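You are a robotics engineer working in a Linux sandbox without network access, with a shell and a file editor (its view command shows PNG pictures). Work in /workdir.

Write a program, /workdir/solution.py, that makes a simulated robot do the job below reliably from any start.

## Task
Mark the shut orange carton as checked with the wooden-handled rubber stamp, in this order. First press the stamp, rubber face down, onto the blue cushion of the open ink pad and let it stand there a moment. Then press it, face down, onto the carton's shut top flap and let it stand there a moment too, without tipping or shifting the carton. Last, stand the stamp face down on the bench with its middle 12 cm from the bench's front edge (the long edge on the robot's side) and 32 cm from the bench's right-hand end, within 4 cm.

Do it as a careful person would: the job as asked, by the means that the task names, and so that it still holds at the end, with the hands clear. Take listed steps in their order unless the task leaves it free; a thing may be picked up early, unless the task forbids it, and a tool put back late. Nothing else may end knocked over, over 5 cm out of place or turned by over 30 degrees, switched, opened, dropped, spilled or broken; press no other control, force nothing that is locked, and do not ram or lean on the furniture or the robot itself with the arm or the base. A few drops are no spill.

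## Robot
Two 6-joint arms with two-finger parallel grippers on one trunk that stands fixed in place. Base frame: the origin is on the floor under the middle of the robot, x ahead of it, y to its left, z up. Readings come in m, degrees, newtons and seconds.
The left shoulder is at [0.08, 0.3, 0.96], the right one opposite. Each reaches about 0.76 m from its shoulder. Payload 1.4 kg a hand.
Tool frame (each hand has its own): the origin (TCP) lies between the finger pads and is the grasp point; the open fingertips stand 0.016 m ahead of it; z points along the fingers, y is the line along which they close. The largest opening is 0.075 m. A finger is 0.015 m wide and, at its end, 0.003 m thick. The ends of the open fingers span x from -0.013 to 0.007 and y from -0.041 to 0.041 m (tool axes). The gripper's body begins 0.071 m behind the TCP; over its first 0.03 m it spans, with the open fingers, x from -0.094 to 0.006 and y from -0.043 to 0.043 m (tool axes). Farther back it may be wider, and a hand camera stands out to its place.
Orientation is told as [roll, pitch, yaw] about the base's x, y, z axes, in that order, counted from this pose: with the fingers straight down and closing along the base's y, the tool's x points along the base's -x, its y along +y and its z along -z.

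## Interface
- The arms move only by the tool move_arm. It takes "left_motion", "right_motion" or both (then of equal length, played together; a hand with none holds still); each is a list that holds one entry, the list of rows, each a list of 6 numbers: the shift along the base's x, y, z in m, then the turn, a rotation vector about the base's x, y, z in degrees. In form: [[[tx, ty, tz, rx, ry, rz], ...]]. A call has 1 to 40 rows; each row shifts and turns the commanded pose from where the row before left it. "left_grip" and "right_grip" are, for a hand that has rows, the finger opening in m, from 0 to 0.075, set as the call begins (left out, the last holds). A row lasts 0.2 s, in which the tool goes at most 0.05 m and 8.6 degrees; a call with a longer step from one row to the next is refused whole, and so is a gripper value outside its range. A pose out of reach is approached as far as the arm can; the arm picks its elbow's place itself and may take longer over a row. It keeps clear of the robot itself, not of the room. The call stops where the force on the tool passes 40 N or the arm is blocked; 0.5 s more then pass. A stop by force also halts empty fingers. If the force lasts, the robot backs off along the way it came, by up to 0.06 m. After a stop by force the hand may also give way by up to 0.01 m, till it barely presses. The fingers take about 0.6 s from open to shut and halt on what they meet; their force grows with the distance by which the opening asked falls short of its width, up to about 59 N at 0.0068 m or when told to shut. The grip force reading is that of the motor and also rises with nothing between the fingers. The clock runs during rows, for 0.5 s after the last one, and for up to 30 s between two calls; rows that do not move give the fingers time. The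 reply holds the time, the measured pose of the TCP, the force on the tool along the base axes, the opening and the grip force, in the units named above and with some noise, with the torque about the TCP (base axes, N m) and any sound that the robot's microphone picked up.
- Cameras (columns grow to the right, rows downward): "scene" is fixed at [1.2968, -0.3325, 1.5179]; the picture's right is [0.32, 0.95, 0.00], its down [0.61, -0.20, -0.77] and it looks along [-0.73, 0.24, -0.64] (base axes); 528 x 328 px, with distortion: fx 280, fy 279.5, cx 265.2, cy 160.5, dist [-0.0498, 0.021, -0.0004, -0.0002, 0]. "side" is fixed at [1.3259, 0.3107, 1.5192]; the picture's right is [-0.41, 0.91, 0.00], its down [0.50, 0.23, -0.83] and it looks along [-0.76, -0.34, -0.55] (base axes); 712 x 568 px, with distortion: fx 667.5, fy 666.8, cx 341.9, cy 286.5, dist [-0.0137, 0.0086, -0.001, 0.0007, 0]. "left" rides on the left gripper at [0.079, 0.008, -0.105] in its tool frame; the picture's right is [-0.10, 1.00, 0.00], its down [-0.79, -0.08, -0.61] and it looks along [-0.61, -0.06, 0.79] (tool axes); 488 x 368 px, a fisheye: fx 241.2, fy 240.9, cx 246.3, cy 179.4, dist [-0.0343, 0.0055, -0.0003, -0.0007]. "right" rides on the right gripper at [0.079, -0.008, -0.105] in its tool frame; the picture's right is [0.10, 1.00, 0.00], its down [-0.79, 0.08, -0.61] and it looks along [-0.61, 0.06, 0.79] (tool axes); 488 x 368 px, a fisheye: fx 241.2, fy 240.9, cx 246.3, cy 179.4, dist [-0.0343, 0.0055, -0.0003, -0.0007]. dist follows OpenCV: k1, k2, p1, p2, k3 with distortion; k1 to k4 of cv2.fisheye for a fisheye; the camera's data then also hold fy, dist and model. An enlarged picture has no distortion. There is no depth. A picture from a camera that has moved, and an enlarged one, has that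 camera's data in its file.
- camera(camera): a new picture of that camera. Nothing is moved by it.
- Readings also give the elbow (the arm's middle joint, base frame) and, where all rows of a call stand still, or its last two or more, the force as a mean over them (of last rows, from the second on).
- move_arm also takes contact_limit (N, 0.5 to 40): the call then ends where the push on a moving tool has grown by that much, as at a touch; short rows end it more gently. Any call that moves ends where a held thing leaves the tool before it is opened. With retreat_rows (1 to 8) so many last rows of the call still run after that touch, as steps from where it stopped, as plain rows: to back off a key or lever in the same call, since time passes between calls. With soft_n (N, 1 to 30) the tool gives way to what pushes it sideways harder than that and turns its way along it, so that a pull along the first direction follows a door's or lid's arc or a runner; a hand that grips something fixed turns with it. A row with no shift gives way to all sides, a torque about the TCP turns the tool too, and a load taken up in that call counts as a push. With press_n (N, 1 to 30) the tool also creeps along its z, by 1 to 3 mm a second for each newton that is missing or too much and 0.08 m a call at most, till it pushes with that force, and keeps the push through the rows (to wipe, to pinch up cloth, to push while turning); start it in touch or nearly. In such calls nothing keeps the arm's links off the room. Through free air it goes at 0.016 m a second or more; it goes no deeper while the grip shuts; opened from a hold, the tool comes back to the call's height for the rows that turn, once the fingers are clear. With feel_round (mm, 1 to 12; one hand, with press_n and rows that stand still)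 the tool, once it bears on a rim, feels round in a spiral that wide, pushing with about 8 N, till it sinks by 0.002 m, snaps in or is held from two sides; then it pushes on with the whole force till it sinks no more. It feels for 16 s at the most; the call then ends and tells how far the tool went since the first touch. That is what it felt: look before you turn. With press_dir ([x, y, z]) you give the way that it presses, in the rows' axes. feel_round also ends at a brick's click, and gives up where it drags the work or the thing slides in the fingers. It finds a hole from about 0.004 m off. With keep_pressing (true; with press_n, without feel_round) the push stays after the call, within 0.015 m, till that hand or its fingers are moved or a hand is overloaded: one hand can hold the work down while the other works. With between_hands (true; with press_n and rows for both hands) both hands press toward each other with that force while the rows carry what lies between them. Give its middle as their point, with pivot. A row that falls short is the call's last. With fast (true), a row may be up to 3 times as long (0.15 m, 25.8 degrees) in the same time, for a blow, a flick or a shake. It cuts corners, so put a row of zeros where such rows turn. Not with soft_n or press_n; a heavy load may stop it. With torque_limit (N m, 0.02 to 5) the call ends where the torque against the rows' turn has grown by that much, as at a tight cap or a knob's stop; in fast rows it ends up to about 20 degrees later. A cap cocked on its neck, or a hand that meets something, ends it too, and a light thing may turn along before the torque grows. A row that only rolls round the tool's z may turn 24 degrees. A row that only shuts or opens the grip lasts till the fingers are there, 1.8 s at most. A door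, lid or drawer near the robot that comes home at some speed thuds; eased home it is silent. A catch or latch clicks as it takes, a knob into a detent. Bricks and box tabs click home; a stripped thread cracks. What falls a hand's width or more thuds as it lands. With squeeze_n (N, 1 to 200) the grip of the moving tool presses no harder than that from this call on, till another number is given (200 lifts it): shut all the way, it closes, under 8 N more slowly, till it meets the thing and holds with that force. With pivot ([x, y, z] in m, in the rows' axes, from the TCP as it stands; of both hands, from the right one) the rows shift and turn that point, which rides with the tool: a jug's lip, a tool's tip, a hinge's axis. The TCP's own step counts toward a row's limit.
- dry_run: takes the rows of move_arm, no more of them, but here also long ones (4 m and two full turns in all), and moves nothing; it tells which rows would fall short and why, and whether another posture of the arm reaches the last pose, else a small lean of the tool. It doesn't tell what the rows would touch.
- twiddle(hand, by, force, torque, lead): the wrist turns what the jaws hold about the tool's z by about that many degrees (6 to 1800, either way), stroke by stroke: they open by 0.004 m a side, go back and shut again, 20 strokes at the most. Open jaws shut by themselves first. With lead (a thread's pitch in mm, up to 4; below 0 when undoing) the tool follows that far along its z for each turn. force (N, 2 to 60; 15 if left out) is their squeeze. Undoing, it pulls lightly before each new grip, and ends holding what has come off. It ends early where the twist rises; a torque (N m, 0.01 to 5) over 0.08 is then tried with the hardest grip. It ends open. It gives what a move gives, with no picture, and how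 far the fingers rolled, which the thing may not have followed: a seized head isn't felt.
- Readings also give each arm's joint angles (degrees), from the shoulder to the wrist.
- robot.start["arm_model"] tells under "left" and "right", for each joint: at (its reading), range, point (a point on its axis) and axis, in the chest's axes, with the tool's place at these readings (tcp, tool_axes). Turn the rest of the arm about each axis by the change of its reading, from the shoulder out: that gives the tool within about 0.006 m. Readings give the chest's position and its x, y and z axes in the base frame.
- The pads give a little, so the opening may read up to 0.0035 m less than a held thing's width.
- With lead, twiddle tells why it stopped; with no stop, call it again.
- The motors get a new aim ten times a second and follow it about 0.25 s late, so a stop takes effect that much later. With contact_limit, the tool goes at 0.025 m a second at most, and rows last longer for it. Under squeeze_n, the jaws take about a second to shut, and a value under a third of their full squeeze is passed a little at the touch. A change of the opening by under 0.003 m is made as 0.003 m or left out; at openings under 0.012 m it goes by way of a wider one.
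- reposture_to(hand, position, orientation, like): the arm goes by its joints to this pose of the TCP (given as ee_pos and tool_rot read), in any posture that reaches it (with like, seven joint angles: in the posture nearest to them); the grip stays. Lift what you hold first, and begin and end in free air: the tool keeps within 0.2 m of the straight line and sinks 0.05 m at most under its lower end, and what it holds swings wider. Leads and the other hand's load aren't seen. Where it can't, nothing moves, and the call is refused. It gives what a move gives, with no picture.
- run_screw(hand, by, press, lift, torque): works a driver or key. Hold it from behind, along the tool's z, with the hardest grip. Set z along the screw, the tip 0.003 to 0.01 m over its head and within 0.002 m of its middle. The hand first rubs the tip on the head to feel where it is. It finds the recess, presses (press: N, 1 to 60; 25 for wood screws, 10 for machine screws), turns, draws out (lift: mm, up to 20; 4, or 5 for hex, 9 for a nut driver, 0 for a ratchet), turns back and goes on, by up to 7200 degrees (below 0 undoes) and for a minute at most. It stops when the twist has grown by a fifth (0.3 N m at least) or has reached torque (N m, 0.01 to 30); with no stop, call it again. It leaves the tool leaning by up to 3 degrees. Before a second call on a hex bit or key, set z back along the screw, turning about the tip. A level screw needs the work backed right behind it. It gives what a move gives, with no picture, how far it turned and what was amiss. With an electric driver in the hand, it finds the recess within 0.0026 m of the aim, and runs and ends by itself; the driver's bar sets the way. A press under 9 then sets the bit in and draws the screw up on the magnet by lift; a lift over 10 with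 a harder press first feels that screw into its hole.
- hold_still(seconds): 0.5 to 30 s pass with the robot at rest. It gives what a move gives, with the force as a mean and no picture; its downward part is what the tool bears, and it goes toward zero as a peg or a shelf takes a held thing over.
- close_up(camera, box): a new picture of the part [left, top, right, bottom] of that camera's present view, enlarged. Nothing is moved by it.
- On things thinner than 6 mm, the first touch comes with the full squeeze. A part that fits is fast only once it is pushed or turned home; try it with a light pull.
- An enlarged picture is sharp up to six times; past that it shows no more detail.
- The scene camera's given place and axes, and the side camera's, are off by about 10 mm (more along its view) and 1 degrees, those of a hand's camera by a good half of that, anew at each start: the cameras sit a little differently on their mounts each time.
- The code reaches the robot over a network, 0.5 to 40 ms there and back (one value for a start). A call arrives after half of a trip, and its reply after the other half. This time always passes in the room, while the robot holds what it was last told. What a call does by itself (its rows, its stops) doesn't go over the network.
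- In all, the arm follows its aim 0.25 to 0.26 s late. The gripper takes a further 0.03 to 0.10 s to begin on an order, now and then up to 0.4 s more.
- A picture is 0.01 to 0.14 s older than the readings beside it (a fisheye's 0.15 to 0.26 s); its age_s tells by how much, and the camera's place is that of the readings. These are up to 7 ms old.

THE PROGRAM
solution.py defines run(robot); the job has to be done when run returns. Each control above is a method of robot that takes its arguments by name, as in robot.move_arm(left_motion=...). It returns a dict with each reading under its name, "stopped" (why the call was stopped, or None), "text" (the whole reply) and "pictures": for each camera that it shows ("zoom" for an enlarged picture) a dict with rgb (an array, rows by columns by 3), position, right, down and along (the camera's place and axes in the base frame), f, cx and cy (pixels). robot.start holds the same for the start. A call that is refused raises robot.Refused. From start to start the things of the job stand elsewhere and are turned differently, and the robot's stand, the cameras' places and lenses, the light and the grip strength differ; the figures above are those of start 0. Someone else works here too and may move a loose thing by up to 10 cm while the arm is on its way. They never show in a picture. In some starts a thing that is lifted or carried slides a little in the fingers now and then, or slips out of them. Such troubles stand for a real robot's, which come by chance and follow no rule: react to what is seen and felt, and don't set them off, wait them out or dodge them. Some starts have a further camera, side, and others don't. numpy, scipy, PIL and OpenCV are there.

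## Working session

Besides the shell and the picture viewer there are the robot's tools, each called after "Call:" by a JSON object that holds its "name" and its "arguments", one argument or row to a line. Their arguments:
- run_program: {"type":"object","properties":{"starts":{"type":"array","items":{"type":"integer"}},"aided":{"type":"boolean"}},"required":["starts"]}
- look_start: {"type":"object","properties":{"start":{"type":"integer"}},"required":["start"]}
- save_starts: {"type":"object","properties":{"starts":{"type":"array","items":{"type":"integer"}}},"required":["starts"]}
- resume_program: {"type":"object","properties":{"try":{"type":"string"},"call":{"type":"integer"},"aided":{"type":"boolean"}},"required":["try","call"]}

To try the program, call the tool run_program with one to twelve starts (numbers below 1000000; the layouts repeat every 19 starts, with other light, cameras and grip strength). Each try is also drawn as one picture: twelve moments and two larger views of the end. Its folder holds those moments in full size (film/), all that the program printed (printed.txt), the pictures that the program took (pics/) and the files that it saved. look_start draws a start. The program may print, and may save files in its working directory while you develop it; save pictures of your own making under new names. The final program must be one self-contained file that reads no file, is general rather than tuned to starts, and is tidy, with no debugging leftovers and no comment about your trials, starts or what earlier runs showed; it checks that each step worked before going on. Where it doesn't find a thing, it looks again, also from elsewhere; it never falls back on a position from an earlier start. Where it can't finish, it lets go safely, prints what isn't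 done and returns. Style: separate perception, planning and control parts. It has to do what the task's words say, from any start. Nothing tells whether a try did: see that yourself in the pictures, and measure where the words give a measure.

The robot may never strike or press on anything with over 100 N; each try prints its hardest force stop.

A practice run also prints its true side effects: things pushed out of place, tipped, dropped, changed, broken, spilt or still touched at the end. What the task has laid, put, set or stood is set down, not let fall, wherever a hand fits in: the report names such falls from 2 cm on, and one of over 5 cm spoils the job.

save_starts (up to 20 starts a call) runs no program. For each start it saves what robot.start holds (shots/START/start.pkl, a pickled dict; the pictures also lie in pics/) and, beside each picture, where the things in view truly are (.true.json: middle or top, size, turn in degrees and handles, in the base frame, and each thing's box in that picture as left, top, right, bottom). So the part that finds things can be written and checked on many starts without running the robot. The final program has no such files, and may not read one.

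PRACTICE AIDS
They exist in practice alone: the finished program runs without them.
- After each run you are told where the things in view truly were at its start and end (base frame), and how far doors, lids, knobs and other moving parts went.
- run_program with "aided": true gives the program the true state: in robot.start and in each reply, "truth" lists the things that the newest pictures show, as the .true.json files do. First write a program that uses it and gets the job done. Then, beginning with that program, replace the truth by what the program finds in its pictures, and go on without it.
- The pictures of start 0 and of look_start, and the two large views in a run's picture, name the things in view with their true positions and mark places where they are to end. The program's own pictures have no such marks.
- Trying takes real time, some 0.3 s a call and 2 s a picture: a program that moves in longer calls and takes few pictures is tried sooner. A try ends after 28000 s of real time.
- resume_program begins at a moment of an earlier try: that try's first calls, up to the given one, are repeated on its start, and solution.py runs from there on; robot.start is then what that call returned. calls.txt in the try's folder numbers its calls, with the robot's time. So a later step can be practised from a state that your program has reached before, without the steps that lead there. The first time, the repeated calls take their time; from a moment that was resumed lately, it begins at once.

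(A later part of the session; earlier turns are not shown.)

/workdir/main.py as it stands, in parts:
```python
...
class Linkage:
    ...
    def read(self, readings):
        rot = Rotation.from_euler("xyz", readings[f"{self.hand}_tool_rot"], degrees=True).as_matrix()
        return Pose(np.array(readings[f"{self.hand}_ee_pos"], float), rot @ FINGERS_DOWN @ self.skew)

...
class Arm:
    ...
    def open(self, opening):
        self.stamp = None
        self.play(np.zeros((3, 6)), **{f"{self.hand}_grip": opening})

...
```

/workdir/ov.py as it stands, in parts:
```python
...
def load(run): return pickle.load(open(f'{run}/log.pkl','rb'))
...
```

Call:
{"name": "run_program", "arguments": {
  "starts": [111,112,113,114,115,116,117,121,122,138,137,125]
}}

```text
start 111: the program ran to its end; ended at 191 s after 117 calls; force stops 0; side effects: none; picture: runs/026_start111/film.png
truly, at the start (base frame, m): rubber stamp middle [0.513, 0.177, 0.799], turned -32.0 degrees; ink pad top [0.516, 0.088, 0.774], turned -172.0 degrees; carton flap middle [0.447, -0.16, 0.95], turned to -0.0 degrees (shut 0.0, open 150.0); packing bench top [0.61, 0.0, 0.76], turned -90.0 degrees; fan carton middle [0.45, -0.16, 0.855], turned -90.0 degrees; trim strip middle [0.615, 0.24, 0.801], turned 0.0 degrees; trim strip middle [0.615, 0.415, 0.801], turned 0.0 degrees; finished hand fan middle [0.626, 0.24, 0.783], turned 0.0 degrees; finished hand fan middle [0.626, 0.415, 0.783], turned 0.0 degrees; batch card middle [0.62, -0.17, 0.76], turned -90.0 degrees; ink pad middle [0.521, 0.052, 0.768], turned -172.0 degrees; fan head middle [0.714, 0.24, 0.788], turned to 0.0 degrees (shut 0.0, open 80.0); fan impeller middle [0.715, 0.233, 0.788], turned to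 0.0 degrees (shut 0.0, open 360.0); fan impeller middle [0.715, 0.408, 0.788], turned to 0.0 degrees (shut 0.0, open 360.0); fan head middle [0.714, 0.415, 0.788], turned to 0.0 degrees (shut 0.0, open 80.0); battery cell middle [0.755, 0.345, 0.792], turned -90.0 degrees
truly, at the end (base frame, m): rubber stamp middle [0.376, 0.009, 0.799], turned -55.0 degrees; ink pad top [0.516, 0.088, 0.774], turned -172.0 degrees; carton flap middle [0.447, -0.161, 0.95], turned to -0.0 degrees (shut 0.0, open 150.0); packing bench top [0.61, 0.0, 0.76], turned -90.0 degrees; fan carton middle [0.45, -0.161, 0.855], turned -90.0 degrees; trim strip middle [0.615, 0.415, 0.801], turned 0.0 degrees
truly, parts that move: carton flap turns from 0 (shut) to 150 (open) degrees: -0 at the start, -0 to -0 on the way, -0 at the end; fan head turns from 0 (shut) to 80 (open) degrees: 0 at the start, 0 to 0 on the way, 0 at the end; fan impeller turns from 0 (shut) to 360 (open) degrees: 0 at the start, 0 to 0 on the way, 0 at the end; fan impeller turns from 0 (shut) to 360 (open) degrees: 0 at the start, 0 to 0 on the way, 0 at the end; fan head turns from 0 (shut) to 80 (open) degrees: 0 at the start, 0 to 0 on the way, 0 at the end; fan impeller turns from 0 (shut) to 360 (open) degrees: 0 at the start, 0 to 0 on the way, 0 at the end; fan head turns from 0 (shut) to 80 (open) degrees: 0 at the start, 0 to 0 on the way, 0 at the end; top pedestal drawer slides from 0 (shut) to 455 (open) mm: 0 at the start, 0 to 0 on the way, 0 at the end
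[117] The carton is stamped, and the stamp stands at its place.
[117] END t 191.4 cpu 23.7

start 112: the program ran to its end; ended at 187 s after 108 calls; force stops 0; side effects: none; picture: runs/026_start112/film.png
truly, at the start (base frame, m): rubber stamp middle [0.612, 0.191, 0.799], turned -164.0 degrees; ink pad top [0.592, 0.045, 0.774], turned -145.0 degrees; carton flap middle [0.447, -0.16, 0.95], turned to -0.0 degrees (shut 0.0, open 150.0); packing bench top [0.61, 0.0, 0.76], turned -90.0 degrees; fan carton middle [0.45, -0.16, 0.855], turned -90.0 degrees; trim strip middle [0.615, 0.24, 0.801], turned 0.0 degrees; finished hand fan middle [0.626, 0.24, 0.783], turned 0.0 degrees; trim strip middle [0.615, 0.415, 0.801], turned 0.0 degrees; finished hand fan middle [0.626, 0.415, 0.783], turned 0.0 degrees; batch card middle [0.62, -0.17, 0.76], turned -90.0 degrees; fan head middle [0.714, 0.24, 0.788], turned to 0.0 degrees (shut 0.0, open 80.0); fan impeller middle [0.715, 0.408, 0.788], turned to 0.0 degrees (shut 0.0, open 360.0); fan head middle [0.714, 0.415, 0.788], turned to 0.0 degrees (shut 0.0, open 80.0); ink pad middle [0.613, 0.015, 0.768], turned -145.0 degrees; battery cell middle [0.755, 0.345, 0.792], turned -90.0 degrees; battery cell middle [0.782, 0.338, 0.792], turned -90.0 degrees
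truly, at the end (base frame, m): rubber stamp middle [0.385, 0.007, 0.799], turned 180.0 degrees; ink pad top [0.592, 0.045, 0.774], turned -145.0 degrees; carton flap middle [0.447, -0.16, 0.95], turned to -0.0 degrees (shut 0.0, open 150.0); packing bench top [0.61, 0.0, 0.76], turned -90.0 degrees; fan carton middle [0.45, -0.16, 0.855], turned -90.0 degrees; trim strip middle [0.615, 0.415, 0.801], turned 0.0 degrees
truly, parts that move: carton flap turns from 0 (shut) to 150 (open) degrees: -0 at the start, -0 to -0 on the way, -0 at the end; fan head turns from 0 (shut) to 80 (open) degrees: 0 at the start, 0 to 0 on the way, 0 at the end; fan impeller turns from 0 (shut) to 360 (open) degrees: 0 at the start, 0 to 0 on the way, 0 at the end; fan head turns from 0 (shut) to 80 (open) degrees: 0 at the start, 0 to 0 on the way, 0 at the end; fan head turns from 0 (shut) to 80 (open) degrees: 0 at the start, 0 to 0 on the way, 0 at the end; fan button slides from 0 (shut) to 1 (open) mm: -0 at the start, -0 to -0 on the way, -0 at the end
[108] The carton is stamped, and the stamp stands at its place.
[108] END t 186.4 cpu 25.8

start 113: the program ran to its end; ended at 199 s after 114 calls; force stops 0; side effects: none; picture: runs/026_start113/film.png
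truly, at the start (base frame, m): rubber stamp middle [0.595, 0.178, 0.799], turned 75.0 degrees; ink pad top [0.628, -0.027, 0.774], turned 89.0 degrees; carton flap middle [0.447, -0.16, 0.95], turned to -0.0 degrees (shut 0.0, open 150.0); packing bench top [0.61, 0.0, 0.76], turned -90.0 degrees; fan carton middle [0.45, -0.16, 0.855], turned -90.0 degrees; trim strip middle [0.615, 0.24, 0.801], turned 0.0 degrees; trim strip middle [0.615, 0.415, 0.801], turned 0.0 degrees; finished hand fan middle [0.626, 0.24, 0.783], turned 0.0 degrees; fan button middle [0.642, 0.252, 0.784], slid to -0.0 (shut 0.0, open 0.001); finished hand fan middle [0.626, 0.415, 0.783], turned 0.0 degrees; batch card middle [0.62, -0.17, 0.76], turned -90.0 degrees; fan head middle [0.714, 0.24, 0.788], turned to 0.0 degrees (shut 0.0, open 80.0); fan head middle [0.714, 0.415, 0.788], turned to 0.0 degrees (shut 0.0, open 80.0); ink pad middle [0.592, -0.026, 0.768], turned 89.0 degrees; battery cell middle [0.755, 0.345, 0.792], turned -90.0 degrees; battery cell middle [0.782, 0.338, 0.792], turned -90.0 degrees
truly, at the end (base frame, m): rubber stamp middle [0.385, 0.008, 0.799], turned 68.0 degrees; ink pad top [0.628, -0.027, 0.774], turned 89.0 degrees; carton flap middle [0.447, -0.16, 0.95], turned to -0.0 degrees (shut 0.0, open 150.0); packing bench top [0.61, 0.0, 0.76], turned -90.0 degrees; fan carton middle [0.45, -0.16, 0.855], turned -90.0 degrees; trim strip middle [0.615, 0.415, 0.801], turned 0.0 degrees
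truly, parts that move: carton flap turns from 0 (shut) to 150 (open) degrees: -0 at the start, -0 to -0 on the way, -0 at the end; fan button slides from 0 (shut) to 1 (open) mm: -0 at the start, -0 to -0 on the way, -0 at the end; fan head turns from 0 (shut) to 80 (open) degrees: 0 at the start, 0 to 0 on the way, 0 at the end; fan head turns from 0 (shut) to 80 (open) degrees: 0 at the start, 0 to 0 on the way, 0 at the end; fan head turns from 0 (shut) to 80 (open) degrees: 0 at the start, 0 to 0 on the way, 0 at the end
[114] The carton is stamped, and the stamp stands at its place.
[114] END t 198.8 cpu 32.7

start 114: the program ran to its end; ended at 189 s after 109 calls; force stops 0; side effects: none; picture: runs/026_start114/film.png
truly, at the start (base frame, m): rubber stamp middle [0.396, 0.196, 0.799], turned 32.0 degrees; ink pad top [0.606, 0.03, 0.774], turned -74.0 degrees; carton flap middle [0.447, -0.11, 0.95], turned to -0.0 degrees (shut 0.0, open 150.0); packing bench top [0.61, 0.05, 0.76], turned -90.0 degrees; fan carton middle [0.45, -0.11, 0.855], turned -90.0 degrees; trim strip middle [0.615, 0.29, 0.801], turned 0.0 degrees; finished hand fan middle [0.626, 0.29, 0.783], turned 0.0 degrees; trim strip middle [0.615, 0.465, 0.801], turned 0.0 degrees; finished hand fan middle [0.626, 0.465, 0.783], turned 0.0 degrees; batch card middle [0.62, -0.12, 0.76], turned -90.0 degrees; fan head middle [0.714, 0.29, 0.788], turned to 0.0 degrees (shut 0.0, open 80.0); fan impeller middle [0.715, 0.283, 0.788], turned to 0.0 degrees (shut 0.0, open 360.0); ink pad middle [0.641, 0.04, 0.768], turned -74.0 degrees; fan impeller middle [0.715, 0.458, 0.788], turned to 0.0 degrees (shut 0.0, open 360.0); fan head middle [0.714, 0.465,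 0.788], turned to 0.0 degrees (shut 0.0, open 80.0); battery cell middle [0.755, 0.395, 0.792], turned -90.0 degrees
truly, at the end (base frame, m): rubber stamp middle [0.377, 0.058, 0.799], turned -65.0 degrees; ink pad top [0.606, 0.03, 0.774], turned -74.0 degrees; carton flap middle [0.447, -0.111, 0.95], turned to -0.0 degrees (shut 0.0, open 150.0); packing bench top [0.61, 0.05, 0.76], turned -90.0 degrees; fan carton middle [0.45, -0.111, 0.855], turned -89.0 degrees; trim strip middle [0.615, 0.465, 0.801], turned 0.0 degrees
truly, parts that move: carton flap turns from 0 (shut) to 150 (open) degrees: -0 at the start, -0 to -0 on the way, -0 at the end; fan head turns from 0 (shut) to 80 (open) degrees: 0 at the start, 0 to 0 on the way, 0 at the end; fan impeller turns from 0 (shut) to 360 (open) degrees: 0 at the start, 0 to 0 on the way, 0 at the end; fan impeller turns from 0 (shut) to 360 (open) degrees: 0 at the start, 0 to 0 on the way, 0 at the end; fan head turns from 0 (shut) to 80 (open) degrees: 0 at the start, 0 to 0 on the way, 0 at the end; fan impeller turns from 0 (shut) to 360 (open) degrees: 0 at the start, 0 to 0 on the way, 0 at the end; fan head turns from 0 (shut) to 80 (open) degrees: 0 at the start, 0 to 0 on the way, 0 at the end
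[109] The carton is stamped, and the stamp stands at its place.
[109] END t 189.0 cpu 24.9

start 115: the program ran to its end; ended at 203 s after 124 calls; force stops 0; side effects: none; picture: runs/026_start115/film.png
truly, at the start (base frame, m): rubber stamp middle [0.543, 0.223, 0.799], turned -178.0 degrees; ink pad top [0.647, 0.022, 0.774], turned -151.0 degrees; carton flap middle [0.497, -0.16, 0.95], turned to -0.0 degrees (shut 0.0, open 150.0); packing bench top [0.66, 0.0, 0.76], turned -90.0 degrees; fan carton middle [0.5, -0.16, 0.855], turned -90.0 degrees; trim strip middle [0.665, 0.24, 0.801], turned 0.0 degrees; trim strip middle [0.665, 0.415, 0.801], turned 0.0 degrees; finished hand fan middle [0.676, 0.24, 0.783], turned 0.0 degrees; batch card middle [0.67, -0.17, 0.76], turned -90.0 degrees; finished hand fan middle [0.676, 0.415, 0.783], turned 0.0 degrees; fan head middle [0.764, 0.24, 0.788], turned to 0.0 degrees (shut 0.0, open 80.0); fan impeller middle [0.765, 0.408, 0.788], turned to 0.0 degrees (shut 0.0, open 360.0); fan head middle [0.764, 0.415, 0.788], turned to 0.0 degrees (shut 0.0, open 80.0); ink pad middle [0.664, -0.01, 0.768], turned -151.0 degrees; battery cell middle [0.805, 0.345, 0.792], turned -90.0 degrees
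truly, at the end (base frame, m): rubber stamp middle [0.425, 0.009, 0.799], turned 175.0 degrees; ink pad top [0.647, 0.022, 0.774], turned -152.0 degrees; carton flap middle [0.498, -0.16, 0.95], turned to -0.0 degrees (shut 0.0, open 150.0); packing bench top [0.66, 0.0, 0.76], turned -90.0 degrees; fan carton middle [0.5, -0.16, 0.855], turned -90.0 degrees
truly, parts that move: carton flap turns from 0 (shut) to 150 (open) degrees: -0 at the start, -0 to -0 on the way, -0 at the end; fan head turns from 0 (shut) to 80 (open) degrees: 0 at the start, 0 to 0 on the way, 0 at the end; fan impeller turns from 0 (shut) to 360 (open) degrees: 0 at the start, 0 to 0 on the way, 0 at the end; fan head turns from 0 (shut) to 80 (open) degrees: 0 at the start, 0 to 0 on the way, 0 at the end; fan head turns from 0 (shut) to 80 (open) degrees: 0 at the start, 0 to 0 on the way, 0 at the end; fan button slides from 0 (shut) to 1 (open) mm: -0 at the start, -0 to -0 on the way, -0 at the end; top pedestal drawer slides from 0 (shut) to 455 (open) mm: 0 at the start, 0 to 0 on the way, 0 at the end
[124] The carton is stamped, and the stamp stands at its place.
[124] END t 202.4 cpu 24.5

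start 116: the program ran to its end; ended at 200 s after 124 calls; force stops 0; side effects: none; picture: runs/026_start116/film.png
truly, at the start (base frame, m): rubber stamp middle [0.449, 0.188, 0.799], turned 124.0 degrees; ink pad top [0.668, 0.036, 0.774], turned 131.0 degrees; carton flap middle [0.497, -0.21, 0.95], turned to -0.0 degrees (shut 0.0, open 150.0); packing bench top [0.66, -0.05, 0.76], turned -90.0 degrees; fan carton middle [0.5, -0.21, 0.855], turned -90.0 degrees; trim strip middle [0.665, 0.365, 0.801], turned 0.0 degrees; trim strip middle [0.665, 0.19, 0.801], turned 0.0 degrees; finished hand fan middle [0.676, 0.365, 0.783], turned 0.0 degrees; finished hand fan middle [0.676, 0.19, 0.783], turned 0.0 degrees; fan impeller middle [0.765, 0.358, 0.788], turned to 0.0 degrees (shut 0.0, open 360.0); fan head middle [0.764, 0.365, 0.788], turned to 0.0 degrees (shut 0.0, open 80.0); ink pad middle [0.641, 0.012, 0.768], turned 131.0 degrees; fan head middle [0.764, 0.19, 0.788], turned to 0.0 degrees (shut 0.0, open 80.0); batch card middle [0.67, -0.22, 0.76], turned -90.0 degrees; battery cell middle [0.805, 0.295, 0.792], turned -90.0 degrees; handle shell middle [0.815, 0.375, 0.766], turned -86.0 degrees
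truly, at the end (base frame, m): rubber stamp middle [0.438, -0.041, 0.799], turned 98.0 degrees; ink pad top [0.668, 0.036, 0.774], turned 131.0 degrees; carton flap middle [0.497, -0.211, 0.95], turned to -0.0 degrees (shut 0.0, open 150.0); packing bench top [0.66, -0.05, 0.76], turned -90.0 degrees; fan carton middle [0.5, -0.211, 0.855], turned -90.0 degrees
truly, parts that move: carton flap turns from 0 (shut) to 150 (open) degrees: -0 at the start, -0 to -0 on the way, -0 at the end; fan impeller turns from 0 (shut) to 360 (open) degrees: 0 at the start, 0 to 0 on the way, 0 at the end; fan head turns from 0 (shut) to 80 (open) degrees: 0 at the start, 0 to 0 on the way, 0 at the end; fan head turns from 0 (shut) to 80 (open) degrees: 0 at the start, 0 to 0 on the way, 0 at the end; fan head turns from 0 (shut) to 80 (open) degrees: 0 at the start, 0 to 0 on the way, 0 at the end; top pedestal drawer slides from 0 (shut) to 455 (open) mm: 0 at the start, 0 to 0 on the way, 0 at the end
[124] The carton is stamped, and the stamp stands at its place.
[124] END t 200.2 cpu 25.8

start 117: the program ran to its end; ended at 189 s after 112 calls; force stops 0; side effects: none; picture: runs/026_start117/film.png
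truly, at the start (base frame, m): rubber stamp middle [0.587, 0.186, 0.799], turned -79.0 degrees; ink pad top [0.511, 0.006, 0.774], turned -7.0 degrees; carton flap middle [0.447, -0.11, 0.95], turned to -0.0 degrees (shut 0.0, open 150.0); packing bench top [0.61, 0.05, 0.76], turned -90.0 degrees; fan carton middle [0.45, -0.11, 0.855], turned -90.0 degrees; trim strip middle [0.615, 0.29, 0.801], turned 0.0 degrees; finished hand fan middle [0.626, 0.29, 0.783], turned 0.0 degrees; trim strip middle [0.615, 0.465, 0.801], turned 0.0 degrees; finished hand fan middle [0.626, 0.465, 0.783], turned 0.0 degrees; batch card middle [0.62, -0.12, 0.76], turned -90.0 degrees; ink pad middle [0.516, 0.042, 0.768], turned -7.0 degrees; fan head middle [0.714, 0.29, 0.788], turned to 0.0 degrees (shut 0.0, open 80.0); fan head middle [0.714, 0.465, 0.788], turned to 0.0 degrees (shut 0.0, open 80.0); battery cell middle [0.755, 0.395, 0.792], turned -90.0 degrees; battery cell middle [0.782, 0.388, 0.792], turned -90.0 degrees; handle shell middle [0.765, 0.475, 0.766], turned -86.0 degrees
truly, at the end (base frame, m): rubber stamp middle [0.386, 0.06, 0.799], turned -151.0 degrees; ink pad top [0.511, 0.006, 0.774], turned -7.0 degrees; carton flap middle [0.447, -0.11, 0.95], turned to -0.0 degrees (shut 0.0, open 150.0); packing bench top [0.61, 0.05, 0.76], turned -90.0 degrees; fan carton middle [0.45, -0.11, 0.855], turned -90.0 degrees; trim strip middle [0.615, 0.465, 0.801], turned 0.0 degrees
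truly, parts that move: carton flap turns from 0 (shut) to 150 (open) degrees: -0 at the start, -0 to -0 on the way, -0 at the end; fan head turns from 0 (shut) to 80 (open) degrees: 0 at the start, 0 to 0 on the way, 0 at the end; fan head turns from 0 (shut) to 80 (open) degrees: 0 at the start, 0 to 0 on the way, 0 at the end; fan head turns from 0 (shut) to 80 (open) degrees: 0 at the start, 0 to 0 on the way, 0 at the end; fan impeller turns from 0 (shut) to 360 (open) degrees: 0 at the start, 0 to 0 on the way, 0 at the end
[112] The carton is stamped, and the stamp stands at its place.
[112] END t 188.7 cpu 22.4

start 121: the program ran to its end; ended at 196 s after 118 calls; force stops 0; side effects: none; picture: runs/026_start121/film.png
truly, at the start (base frame, m): rubber stamp middle [0.485, 0.216, 0.799], turned -101.0 degrees; ink pad top [0.625, 0.012, 0.774], turned 172.0 degrees; carton flap middle [0.497, -0.16, 0.95], turned to -0.0 degrees (shut 0.0, open 150.0); packing bench top [0.66, 0.0, 0.76], turned -90.0 degrees; fan carton middle [0.5, -0.16, 0.855], turned -90.0 degrees; trim strip middle [0.665, 0.24, 0.801], turned 0.0 degrees; trim strip middle [0.665, 0.415, 0.801], turned 0.0 degrees; finished hand fan middle [0.676, 0.24, 0.783], turned 0.0 degrees; finished hand fan middle [0.676, 0.415, 0.783], turned 0.0 degrees; batch card middle [0.67, -0.17, 0.76], turned -90.0 degrees; fan head middle [0.764, 0.24, 0.788], turned to 0.0 degrees (shut 0.0, open 80.0); ink pad middle [0.62, -0.024, 0.768], turned 172.0 degrees; fan impeller middle [0.765, 0.233, 0.788], turned to 0.0 degrees (shut 0.0, open 360.0); fan impeller middle [0.765, 0.408, 0.788], turned to 0.0 degrees (shut 0.0, open 360.0); fan head middle [0.764, 0.415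, 0.788], turned to 0.0 degrees (shut 0.0, open 80.0); battery cell middle [0.805, 0.345, 0.792], turned -90.0 degrees
truly, at the end (base frame, m): rubber stamp middle [0.43, 0.006, 0.799], turned -178.0 degrees; ink pad top [0.625, 0.012, 0.774], turned 172.0 degrees; carton flap middle [0.497, -0.16, 0.95], turned to -0.0 degrees (shut 0.0, open 150.0); packing bench top [0.66, 0.0, 0.76], turned -90.0 degrees; fan carton middle [0.5, -0.16, 0.855], turned -90.0 degrees
truly, parts that move: carton flap turns from 0 (shut) to 150 (open) degrees: -0 at the start, -0 to -0 on the way, -0 at the end; fan head turns from 0 (shut) to 80 (open) degrees: 0 at the start, 0 to 0 on the way, 0 at the end; fan impeller turns from 0 (shut) to 360 (open) degrees: 0 at the start, 0 to 0 on the way, 0 at the end; fan impeller turns from 0 (shut) to 360 (open) degrees: 0 at the start, 0 to 0 on the way, 0 at the end; fan head turns from 0 (shut) to 80 (open) degrees: 0 at the start, 0 to 0 on the way, 0 at the end; fan head turns from 0 (shut) to 80 (open) degrees: 0 at the start, 0 to 0 on the way, 0 at the end; fan impeller turns from 0 (shut) to 360 (open) degrees: 0 at the start, 0 to 0 on the way, 0 at the end; top pedestal drawer slides from 0 (shut) to 455 (open) mm: 0 at the start, 0 to 0 on the way, 0 at the end
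[118] The carton is stamped, and the stamp stands at its place.
[118] END t 196.1 cpu 24.4

start 122: the program ran to its end; ended at 192 s after 113 calls; force stops 0; side effects: none; picture: runs/026_start122/film.png
truly, at the start (base frame, m): rubber stamp middle [0.42, 0.024, 0.799], turned 30.0 degrees; ink pad top [0.576, 0.123, 0.774], turned 178.0 degrees; carton flap middle [0.447, -0.21, 0.95], turned to -0.0 degrees (shut 0.0, open 150.0); packing bench top [0.61, -0.05, 0.76], turned -90.0 degrees; fan carton middle [0.45, -0.21, 0.855], turned -90.0 degrees; trim strip middle [0.615, 0.365, 0.801], turned 0.0 degrees; trim strip middle [0.615, 0.19, 0.801], turned 0.0 degrees; finished hand fan middle [0.626, 0.365, 0.783], turned 0.0 degrees; finished hand fan middle [0.626, 0.19, 0.783], turned 0.0 degrees; fan button middle [0.642, 0.202, 0.784], slid to -0.0 (shut 0.0, open 0.001); ink pad middle [0.575, 0.087, 0.768], turned 178.0 degrees; fan impeller middle [0.715, 0.358, 0.788], turned to 0.0 degrees (shut 0.0, open 360.0); fan head middle [0.714, 0.365, 0.788], turned to 0.0 degrees (shut 0.0, open 80.0); batch card middle [0.62, -0.22, 0.76], turned -90.0 degrees; fan head middle [0.714, 0.19, 0.788], turned to 0.0 degrees (shut 0.0, open 80.0); fan impeller middle [0.715, 0.183, 0.788], turned to 0.0 degrees (shut 0.0, open 360.0)
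truly, at the end (base frame, m): rubber stamp middle [0.378, -0.046, 0.799], turned -14.0 degrees; ink pad top [0.576, 0.123, 0.774], turned 178.0 degrees; carton flap middle [0.447, -0.21, 0.95], turned to -0.0 degrees (shut 0.0, open 150.0); packing bench top [0.61, -0.05, 0.76], turned -90.0 degrees; fan carton middle [0.45, -0.21, 0.855], turned -90.0 degrees; trim strip middle [0.615, 0.365, 0.801], turned 0.0 degrees
truly, parts that move: carton flap turns from 0 (shut) to 150 (open) degrees: -0 at the start, -0 to -0 on the way, -0 at the end; fan button slides from 0 (shut) to 1 (open) mm: -0 at the start, -0 to -0 on the way, -0 at the end; fan impeller turns from 0 (shut) to 360 (open) degrees: 0 at the start, 0 to 0 on the way, 0 at the end; fan head turns from 0 (shut) to 80 (open) degrees: 0 at the start, 0 to 0 on the way, 0 at the end; fan head turns from 0 (shut) to 80 (open) degrees: 0 at the start, 0 to 0 on the way, 0 at the end; fan impeller turns from 0 (shut) to 360 (open) degrees: 0 at the start, 0 to 0 on the way, 0 at the end; fan head turns from 0 (shut) to 80 (open) degrees: 0 at the start, 0 to 0 on the way, 0 at the end; fan impeller turns from 0 (shut) to 360 (open) degrees: 0 at the start, 0 to 0 on the way, 0 at the end
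[113] The carton is stamped, and the stamp stands at its place.
[113] END t 192.1 cpu 25.8

start 138: the program ran to its end; ended at 214 s after 128 calls; force stops 0; side effects: none; picture: runs/026_start138/film.png
truly, at the start (base frame, m): rubber stamp middle [0.535, 0.061, 0.799], turned 110.0 degrees; ink pad top [0.719, -0.038, 0.774], turned 73.0 degrees; carton flap middle [0.497, -0.16, 0.95], turned to -0.0 degrees (shut 0.0, open 150.0); packing bench top [0.66, 0.0, 0.76], turned -90.0 degrees; fan carton middle [0.5, -0.16, 0.855], turned -90.0 degrees; trim strip middle [0.665, 0.24, 0.801], turned 0.0 degrees; trim strip middle [0.665, 0.415, 0.801], turned 0.0 degrees; finished hand fan middle [0.676, 0.24, 0.783], turned 0.0 degrees; finished hand fan middle [0.676, 0.415, 0.783], turned 0.0 degrees; batch card middle [0.67, -0.17, 0.76], turned -90.0 degrees; fan head middle [0.764, 0.24, 0.788], turned to 0.0 degrees (shut 0.0, open 80.0); fan impeller middle [0.765, 0.233, 0.788], turned to 0.0 degrees (shut 0.0, open 360.0); fan impeller middle [0.765, 0.408, 0.788], turned to 0.0 degrees (shut 0.0, open 360.0); fan head middle [0.764, 0.415, 0.788], turned to 0.0 degrees (shut 0.0, open 80.0); battery cell middle [0.805, 0.345, 0.792], turned -90.0 degrees; ink pad middle [0.684, -0.028, 0.768], turned 73.0 degrees
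truly, at the end (base frame, m): rubber stamp middle [0.421, 0.013, 0.799], turned 49.0 degrees; ink pad top [0.719, -0.038, 0.774], turned 73.0 degrees; carton flap middle [0.497, -0.16, 0.95], turned to -0.0 degrees (shut 0.0, open 150.0); packing bench top [0.66, 0.0, 0.76], turned -90.0 degrees; fan carton middle [0.5, -0.16, 0.855], turned -90.0 degrees
truly, parts that move: carton flap turns from 0 (shut) to 150 (open) degrees: -0 at the start, -0 to -0 on the way, -0 at the end; fan head turns from 0 (shut) to 80 (open) degrees: 0 at the start, 0 to 0 on the way, 0 at the end; fan impeller turns from 0 (shut) to 360 (open) degrees: 0 at the start, 0 to 0 on the way, 0 at the end; fan impeller turns from 0 (shut) to 360 (open) degrees: 0 at the start, 0 to 0 on the way, 0 at the end; fan head turns from 0 (shut) to 80 (open) degrees: 0 at the start, 0 to 0 on the way, 0 at the end; fan head turns from 0 (shut) to 80 (open) degrees: 0 at the start, 0 to 0 on the way, 0 at the end; fan impeller turns from 0 (shut) to 360 (open) degrees: 0 at the start, 0 to 0 on the way, 0 at the end; top pedestal drawer slides from 0 (shut) to 455 (open) mm: 0 at the start, 0 to 0 on the way, 0 at the end
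[128] The carton is stamped, and the stamp stands at its place.
[128] END t 214.3 cpu 24.7

start 137: the program ran to its end; ended at 197 s after 114 calls; force stops 0; side effects: none; picture: runs/026_start137/film.png
truly, at the start (base frame, m): rubber stamp middle [0.329, 0.178, 0.799], turned -144.0 degrees; ink pad top [0.7, -0.049, 0.774], turned 15.0 degrees; carton flap middle [0.447, -0.16, 0.95], turned to -0.0 degrees (shut 0.0, open 150.0); packing bench top [0.61, 0.0, 0.76], turned -90.0 degrees; fan carton middle [0.45, -0.16, 0.855], turned -90.0 degrees; trim strip middle [0.615, 0.24, 0.801], turned 0.0 degrees; finished hand fan middle [0.626, 0.24, 0.783], turned 0.0 degrees; trim strip middle [0.615, 0.415, 0.801], turned 0.0 degrees; finished hand fan middle [0.626, 0.415, 0.783], turned 0.0 degrees; batch card middle [0.62, -0.17, 0.76], turned -90.0 degrees; fan head middle [0.714, 0.24, 0.788], turned to 0.0 degrees (shut 0.0, open 80.0); fan impeller middle [0.715, 0.408, 0.788], turned to 0.0 degrees (shut 0.0, open 360.0); fan head middle [0.714, 0.415, 0.788], turned to 0.0 degrees (shut 0.0, open 80.0); battery cell middle [0.755, 0.345, 0.792], turned -90.0 degrees; battery cell middle [0.782, 0.338, 0.792], turned -90.0 degrees; handle shell middle [0.765, 0.425, 0.766], turned -86.0 degrees
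truly, at the end (base frame, m): rubber stamp middle [0.38, 0.002, 0.799], turned 171.0 degrees; ink pad top [0.7, -0.049, 0.774], turned 15.0 degrees; carton flap middle [0.447, -0.16, 0.95], turned to -0.0 degrees (shut 0.0, open 150.0); packing bench top [0.61, 0.0, 0.76], turned -90.0 degrees; fan carton middle [0.45, -0.16, 0.855], turned -90.0 degrees; trim strip middle [0.615, 0.415, 0.801], turned 0.0 degrees
truly, parts that move: carton flap turns from 0 (shut) to 150 (open) degrees: -0 at the start, -0 to -0 on the way, -0 at the end; fan head turns from 0 (shut) to 80 (open) degrees: 0 at the start, 0 to 0 on the way, 0 at the end; fan impeller turns from 0 (shut) to 360 (open) degrees: 0 at the start, 0 to 0 on the way, 0 at the end; fan head turns from 0 (shut) to 80 (open) degrees: 0 at the start, 0 to 0 on the way, 0 at the end; fan head turns from 0 (shut) to 80 (open) degrees: 0 at the start, 0 to 0 on the way, 0 at the end; top pedestal drawer slides from 0 (shut) to 455 (open) mm: 0 at the start, 0 to 0 on the way, 0 at the end
[114] The carton is stamped, and the stamp stands at its place.
[114] END t 196.6 cpu 24.6

start 125: the program ran to its end; ended at 182 s after 108 calls; force stops 0; side effects: none; picture: runs/026_start125/film.png
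truly, at the start (base frame, m): rubber stamp middle [0.523, -0.013, 0.799], turned -71.0 degrees; ink pad top [0.71, -0.063, 0.774], turned -26.0 degrees; carton flap middle [0.547, -0.21, 0.95], turned to -0.0 degrees (shut 0.0, open 150.0); packing bench top [0.71, -0.05, 0.76], turned -90.0 degrees; fan carton middle [0.55, -0.21, 0.855], turned -90.0 degrees; trim strip middle [0.715, 0.365, 0.801], turned 0.0 degrees; trim strip middle [0.715, 0.19, 0.801], turned 0.0 degrees; finished hand fan middle [0.726, 0.365, 0.783], turned 0.0 degrees; batch card middle [0.72, -0.22, 0.76], turned -90.0 degrees; finished hand fan middle [0.726, 0.19, 0.783], turned 0.0 degrees; ink pad middle [0.726, -0.03, 0.768], turned -26.0 degrees; fan impeller middle [0.815, 0.358, 0.788], turned to 0.0 degrees (shut 0.0, open 360.0); fan head middle [0.814, 0.365, 0.788], turned to 0.0 degrees (shut 0.0, open 80.0); fan head middle [0.814, 0.19, 0.788], turned to 0.0 degrees (shut 0.0, open 80.0); fan impeller middle [0.815, 0.183, 0.788], turned to 0.0 degrees (shut 0.0, open 360.0)
truly, at the end (base frame, m): rubber stamp middle [0.477, -0.059, 0.799], turned -45.0 degrees; ink pad top [0.71, -0.063, 0.774], turned -26.0 degrees; carton flap middle [0.547, -0.21, 0.95], turned to -0.0 degrees (shut 0.0, open 150.0); packing bench top [0.71, -0.05, 0.76], turned -90.0 degrees; fan carton middle [0.55, -0.21, 0.855], turned -90.0 degrees
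truly, parts that move: carton flap turns from 0 (shut) to 150 (open) degrees: -0 at the start, -0 to -0 on the way, -0 at the end; fan impeller turns from 0 (shut) to 360 (open) degrees: 0 at the start, 0 to 0 on the way, 0 at the end; fan head turns from 0 (shut) to 80 (open) degrees: 0 at the start, 0 to 0 on the way, 0 at the end; fan head turns from 0 (shut) to 80 (open) degrees: 0 at the start, 0 to 0 on the way, 0 at the end; fan impeller turns from 0 (shut) to 360 (open) degrees: 0 at the start, 0 to 0 on the way, 0 at the end; fan impeller turns from 0 (shut) to 360 (open) degrees: 0 at the start, 0 to 0 on the way, 0 at the end; fan head turns from 0 (shut) to 80 (open) degrees: 0 at the start, 0 to 0 on the way, 0 at the end; top pedestal drawer slides from 0 (shut) to 455 (open) mm: 0 at the start, 0 to 0 on the way, 0 at the end
[108] The carton is stamped, and the stamp stands at its place.
[108] END t 182.1 cpu 23.5
```

```bash
cd /workdir && python3 - <<'E'
import glob,re,numpy as np
for f in sorted(glob.glob('runs/026*/trace.txt')):
    L=open(f).read().split('\n')
    F=[re.search(r'wait F \[(.*?)\]',l).group(1).split(',')[2] for l in L if 'wait F' in l]
    sc=[float(re.search(r' sc ([\d.]+)',l).group(1)) for l in L if 'track stamp d' in l]
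    rot=[np.linalg.norm(np.array(re.search(r'rot \[(.*?)\]',l).group(1).split(),float)) for l in L if 'track stamp d' in l]
    none=sum('NONE' in l for l in L)
    g=[re.search(r"'(left|right) tilt (\d+)",l) for l in L if 'grasp (' in l]
    print(f[5:-10],'Fz',*F,'| sc',min(sc),'rotmax',round(max(rot),1),'none',none,' '.join(x.group(1)[0]+x.group(2) for x in g), [l[11:60] for l in L if 'SOUND' in l or 'few' in l])
E
```

```text
026_start111 Fz  8.53  0.71  5.21  1.23  1.13 | sc 0.64 rotmax 2.8 none 0 l55 l54 l49 []
026_start112 Fz  7.71  1.15  5.22  0.11  1.46 | sc 0.55 rotmax 5.4 none 0 l55 l55 l57 []
026_start113 Fz  6.53  0.59  5.24  -0.22  0.76 | sc 0.61 rotmax 3.9 none 0 l55 l52 l51 []
026_start114 Fz  9.25  0.38  7.91  -0.03  0.09 | sc 0.63 rotmax 2.2 none 0 l50 l47 l45 []
026_start115 Fz  7.12  -0.11  5.41  -1.06  -1.14 | sc 0.68 rotmax 3.7 none 0 l60 l59 l59 []
026_start116 Fz  6.34  -0.08  3.83  0.49  0.54 | sc 0.64 rotmax 5.2 none 0 l60 l65 l62 []
026_start117 Fz  8.32  0.64  9.28  1.3  -0.36 | sc 0.67 rotmax 2.2 none 0 l50 l52 l54 []
026_start121 Fz  7.97  0.35  5.09  0.96  -0.24 | sc 0.72 rotmax 2.9 none 0 l60 l60 l61 []
026_start122 Fz  8.29  0.28  5.13  -0.22  -0.21 | sc 0.63 rotmax 3.6 none 0 l60 l62 l63 []
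026_start125 Fz  5.55  0.5  7.93  0.63  -0.05 | sc 0.68 rotmax 3.7 none 0 r60 r60 r59 []
026_start137 Fz  5.97  -0.13  9.09  0.51  0.5 | sc 0.62 rotmax 2.2 none 0 r55 r55 r54 []
026_start138 Fz  5.61  1.24  6.56  0.86  0.14 | sc 0.57 rotmax 5.3 none 0 l70 l69 r40 []
```

```bash
cd /workdir && for d in runs/02[036]_*; do [ -f $d/pics/000_side.png ] || echo -n "$d "; done; echo; python3 - <<'E'
import glob,re,numpy as np,pickle
# in-hand changes between successive looks while the stamp is held, over all logged runs of late
big=[]
for f in sorted(glob.glob('runs/0[12]*/trace.txt')):
    if int(f[5:8])<14: continue
    L=open(f).read().split('\n'); held=False; k=0
    for l in L:
        if ' shut ' in l: held=True; k=0
        if 'wait F' in l or 'DROP' in l: held=False
        if held and 'track stamp' in l:
            k+=1
            if 'NONE' in l: big.append((f[5:-10],l[:60])); continue
            r=np.linalg.norm(np.array(re.search(r'rot \[(.*?)\]',l).group(1).split(),float)); d=np.linalg.norm(np.array(re.search(r' d \[(.*?)\]',l).group(1).split(),float))
            if k>1 and (r>4.5 or d>4): big.append((f[5:-10],l[:170]))
for b in big[-25:]: print(*b)
E
```

```text
019_start13 [ 76 139.3]   track stamp NONE 0.0
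019_start13 [ 78 144.2]   track stamp NONE 0.33
019_start13 [ 80 147.6]   track stamp NONE 0.0
019_start13 [ 83 151.8]   track stamp d [ -4.2 -59.5  53.7] rot [-79.3 -20.2 -28.8] lean 81.1 sc 0.61 | vs truth [0.7 1.7 6.2] yaw 7 truetilt 87 knob [-2.5  0.2  0.5]
019_start13 [ 87 164.2]   track stamp d [ 0.4  0.2 -6.7] rot [-1.6  1.1 -0.9] lean 2.2 sc 0.72 | vs truth [-1.3 -2.9  2. ] yaw 13 truetilt 10 knob [-5.3 -0.3  7.2]
019_start13 [138 244.4]   track stamp d [ 2.5 -2.7 -1.6] rot [-0.8 -0.6  1.4] lean 0.5 sc 0.69 | vs truth [  2.1 -11.8   7.9] yaw 2 truetilt 2 knob [-8.1 -0.6  3.8]
019_start13 [144 257.0]   track stamp d [-4.4  2.1  2.3] rot [ 0.7  1.3 -1.8] lean 1.5 sc 0.64 | vs truth [ 3.7 -6.1  4.9] yaw 2 truetilt 3 knob [-7.9 -0.4  0.6]
019_start16 [152 265.8]   track stamp d [-2.8  1.7 -4. ] rot [ 1.   1.4 -0.4] lean 106.5 sc 0.71 | vs truth [-11.3  22.2   8.5] yaw -1 truetilt 108 knob [ 6.4  1.1 73.4]
019_start16 [156 269.6]   track stamp d [-0.  -5.5  4.8] rot [-1.  -2.8  0.2] lean 110.9 sc 0.61 | vs truth [-10.8  16.5  12. ] yaw -5 truetilt 108 knob [-8.  -8.2 12.7]
019_start16 [199 352.1]   track stamp NONE 0.31
019_start16 [235 420.6]   track stamp NONE 0.47
019_start16 [271 493.6]   track stamp NONE 0.28
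019_start16 [307 563.4]   track stamp NONE 0.41
019_start16 [343 631.6]   track stamp d [-14.7  22.3   3.2] rot [1.2 0.7 1.6] lean 107.2 sc 0.68 | vs truth [-9.1 22.9  8.5] yaw 1 truetilt 108 knob [39.2  5.4 96.6]
019_start16 [351 639.7]   track stamp d [ 1.2 -6.7  2.1] rot [ 0.7 -2.1 -0.5] lean 110.0 sc 0.61 | vs truth [-10.9  17.3  10.7] yaw 1 truetilt 108 knob [-10.8  -9.3  13.6]
019_start16 [394 722.3]   track stamp NONE 0.31
019_start3 [ 70 120.2]   track stamp NONE 0.0
019_start3 [ 73 130.7]   track stamp d [-12.8 -59.7  55. ] rot [-84.3   5.6 -12.6] lean 83.5 sc 0.91 | vs truth [-4.  -2.   2.5] yaw -1 truetilt 86 knob [-3.4 -0.6  2.6]
022_start0 [ 77 138.3]   track stamp d [ 1.9 -3.5 -1.5] rot [-3.4 -1.7 -0.1] lean 2.9 sc 0.66 | vs truth [ 1.3 -3.2 -1.1] yaw -0 truetilt 2 knob [-12.9  -0.7  -0.6]
022_start2 [ 42  77.7]   track stamp d [ 0.3  0.1 -4.6] rot [-1.3  1.5  0.9] lean 2.7 sc 0.67 | vs truth [ 15.7   5.6 -15.6] yaw 0 truetilt 1 knob [-5.6  0.4  5.7]
025_start0 [ 66 117.7]   track stamp d [-2.  -6.5 -2.3] rot [-1.3 -0.7  0.1] lean 1.4 sc 0.76 | vs truth [ 1.  -3.5 -2.2] yaw 0 truetilt 0 knob [20.8 -6.4 43.9]
025_start0 [ 70 122.3]   track stamp d [-0.8 -4.4  1.4] rot [-0.6  0.2 -0.3] lean 0.6 sc 0.75 | vs truth [ 2.9 -6.3 -2.8] yaw -0 truetilt 0 knob [-11.1  -2.1   3.3]
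025_start5 [124 205.4]   track stamp d [-0.4 -9.2  2.8] rot [-2.6 -2.2  2.3] lean 3.4 sc 0.71 | vs truth [-1.8 -4.   0.4] yaw 3 truetilt 0 knob [40.4 -6.8 64.9]
025_start5 [128 209.5]   track stamp d [-0.5 -4.9 -1. ] rot [-0.6 -0.2 -1. ] lean 0.6 sc 0.66 | vs truth [-1.6 -5.9 -0.6] yaw 0 truetilt 0 knob [-7.3 -2.5  4.8]
026_start138 [ 62 105.5]   track stamp d [ 1.4  5.5 -0.1] rot [ 5.  -1.7  0.4] lean 14.7 sc 0.65  knob [-7.7  0.1  0.1]
```

```bash
cd /workdir && python3 - <<'E'
import pickle,glob,os
print([int(d.split('/')[1]) for d in glob.glob('shots/*/start.pkl') if 'side' not in pickle.load(open(d,'rb'))['pictures']])
print([d for d in glob.glob('runs/*') if os.path.exists(d+'/pics/000_scene.png') and not os.path.exists(d+'/pics/000_side.png')])
E
sed -n '/\[ 5[0-9] /,/\[ 7[0-9] /p' runs/026_start138/trace.txt | cut -c1-170 | head -24
```

```text
[]
[]
[ 51  86.2]   wait F [-5.42, 2.59, 5.61] tcp [708.4 -36.1 829.1] w 0.0299
[ 54  92.3]   wait F [-5.63, 2.79, 1.24] tcp [708.8 -36.3 831.9] w 0.0519
[ 55  92.3]   track stamp d [ 0.8 -0.5  0.4] rot [-0.1  0.3  0.2] lean 0.3 sc 0.7  knob [-8.2  0.1  0.1]
[ 55  92.3] grasp ('left tilt 69 q [ 27.  76.  42.  -8.  83. -22.]', 5.3)
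[ 57  97.5]   shut 0.0297 35.9 knob in tool [-7.9  0.   0.1]
[ 59  99.5]   track stamp d [-0.1  0.4  0.4] rot [ 0.3  0.4 -0.2] lean 2.5 sc 0.66  knob [-8.5  0.4  0.1]
[ 59  99.5] placing ('stamp the', array([ 50.5, -16.1,  94.7]), 'left tilt 70 q [ 53.  42.  69.   2. 116.  -9.]', 6.4)
[ 60  99.5]   glance False 8 2377
[ 62 105.5]   track stamp d [ 1.4  5.5 -0.1] rot [ 5.  -1.7  0.4] lean 14.7 sc 0.65  knob [-7.7  0.1  0.1]
[ 62 105.5]   track carton d [-0.6 -7.4  8.1] rot [-0.9  0.3 -1.7] lean 0.9 sc 0.97 
[ 64 108.4]   track stamp d [-0.4  1.1 -0.5] rot [ 1.4 -0.  -0.7] lean 1.8 sc 0.63  knob [-7.4 -0.7  0.1]
[ 64 108.4]   track carton d [-3.3  4.5  0.7] rot [-1.5  1.9 -2.5] lean 2.4 sc 0.99 
[ 70 116.8]   bears True from [ 502.3 -164.5  958. ] lean 0.3 moved [-0.8  0.2 -3. ] [-0.7, 1.6, 4.2]
```

```bash
cd /workdir && cat > solution.py <<'E'
import sys; sys.path.insert(0,'/workdir')
import devrun
def no_side(job,tap,say): tap.start['pictures'].pop('side')
def run(robot): devrun.run(robot,hook=no_side)
E
```

```text
(no output)
```

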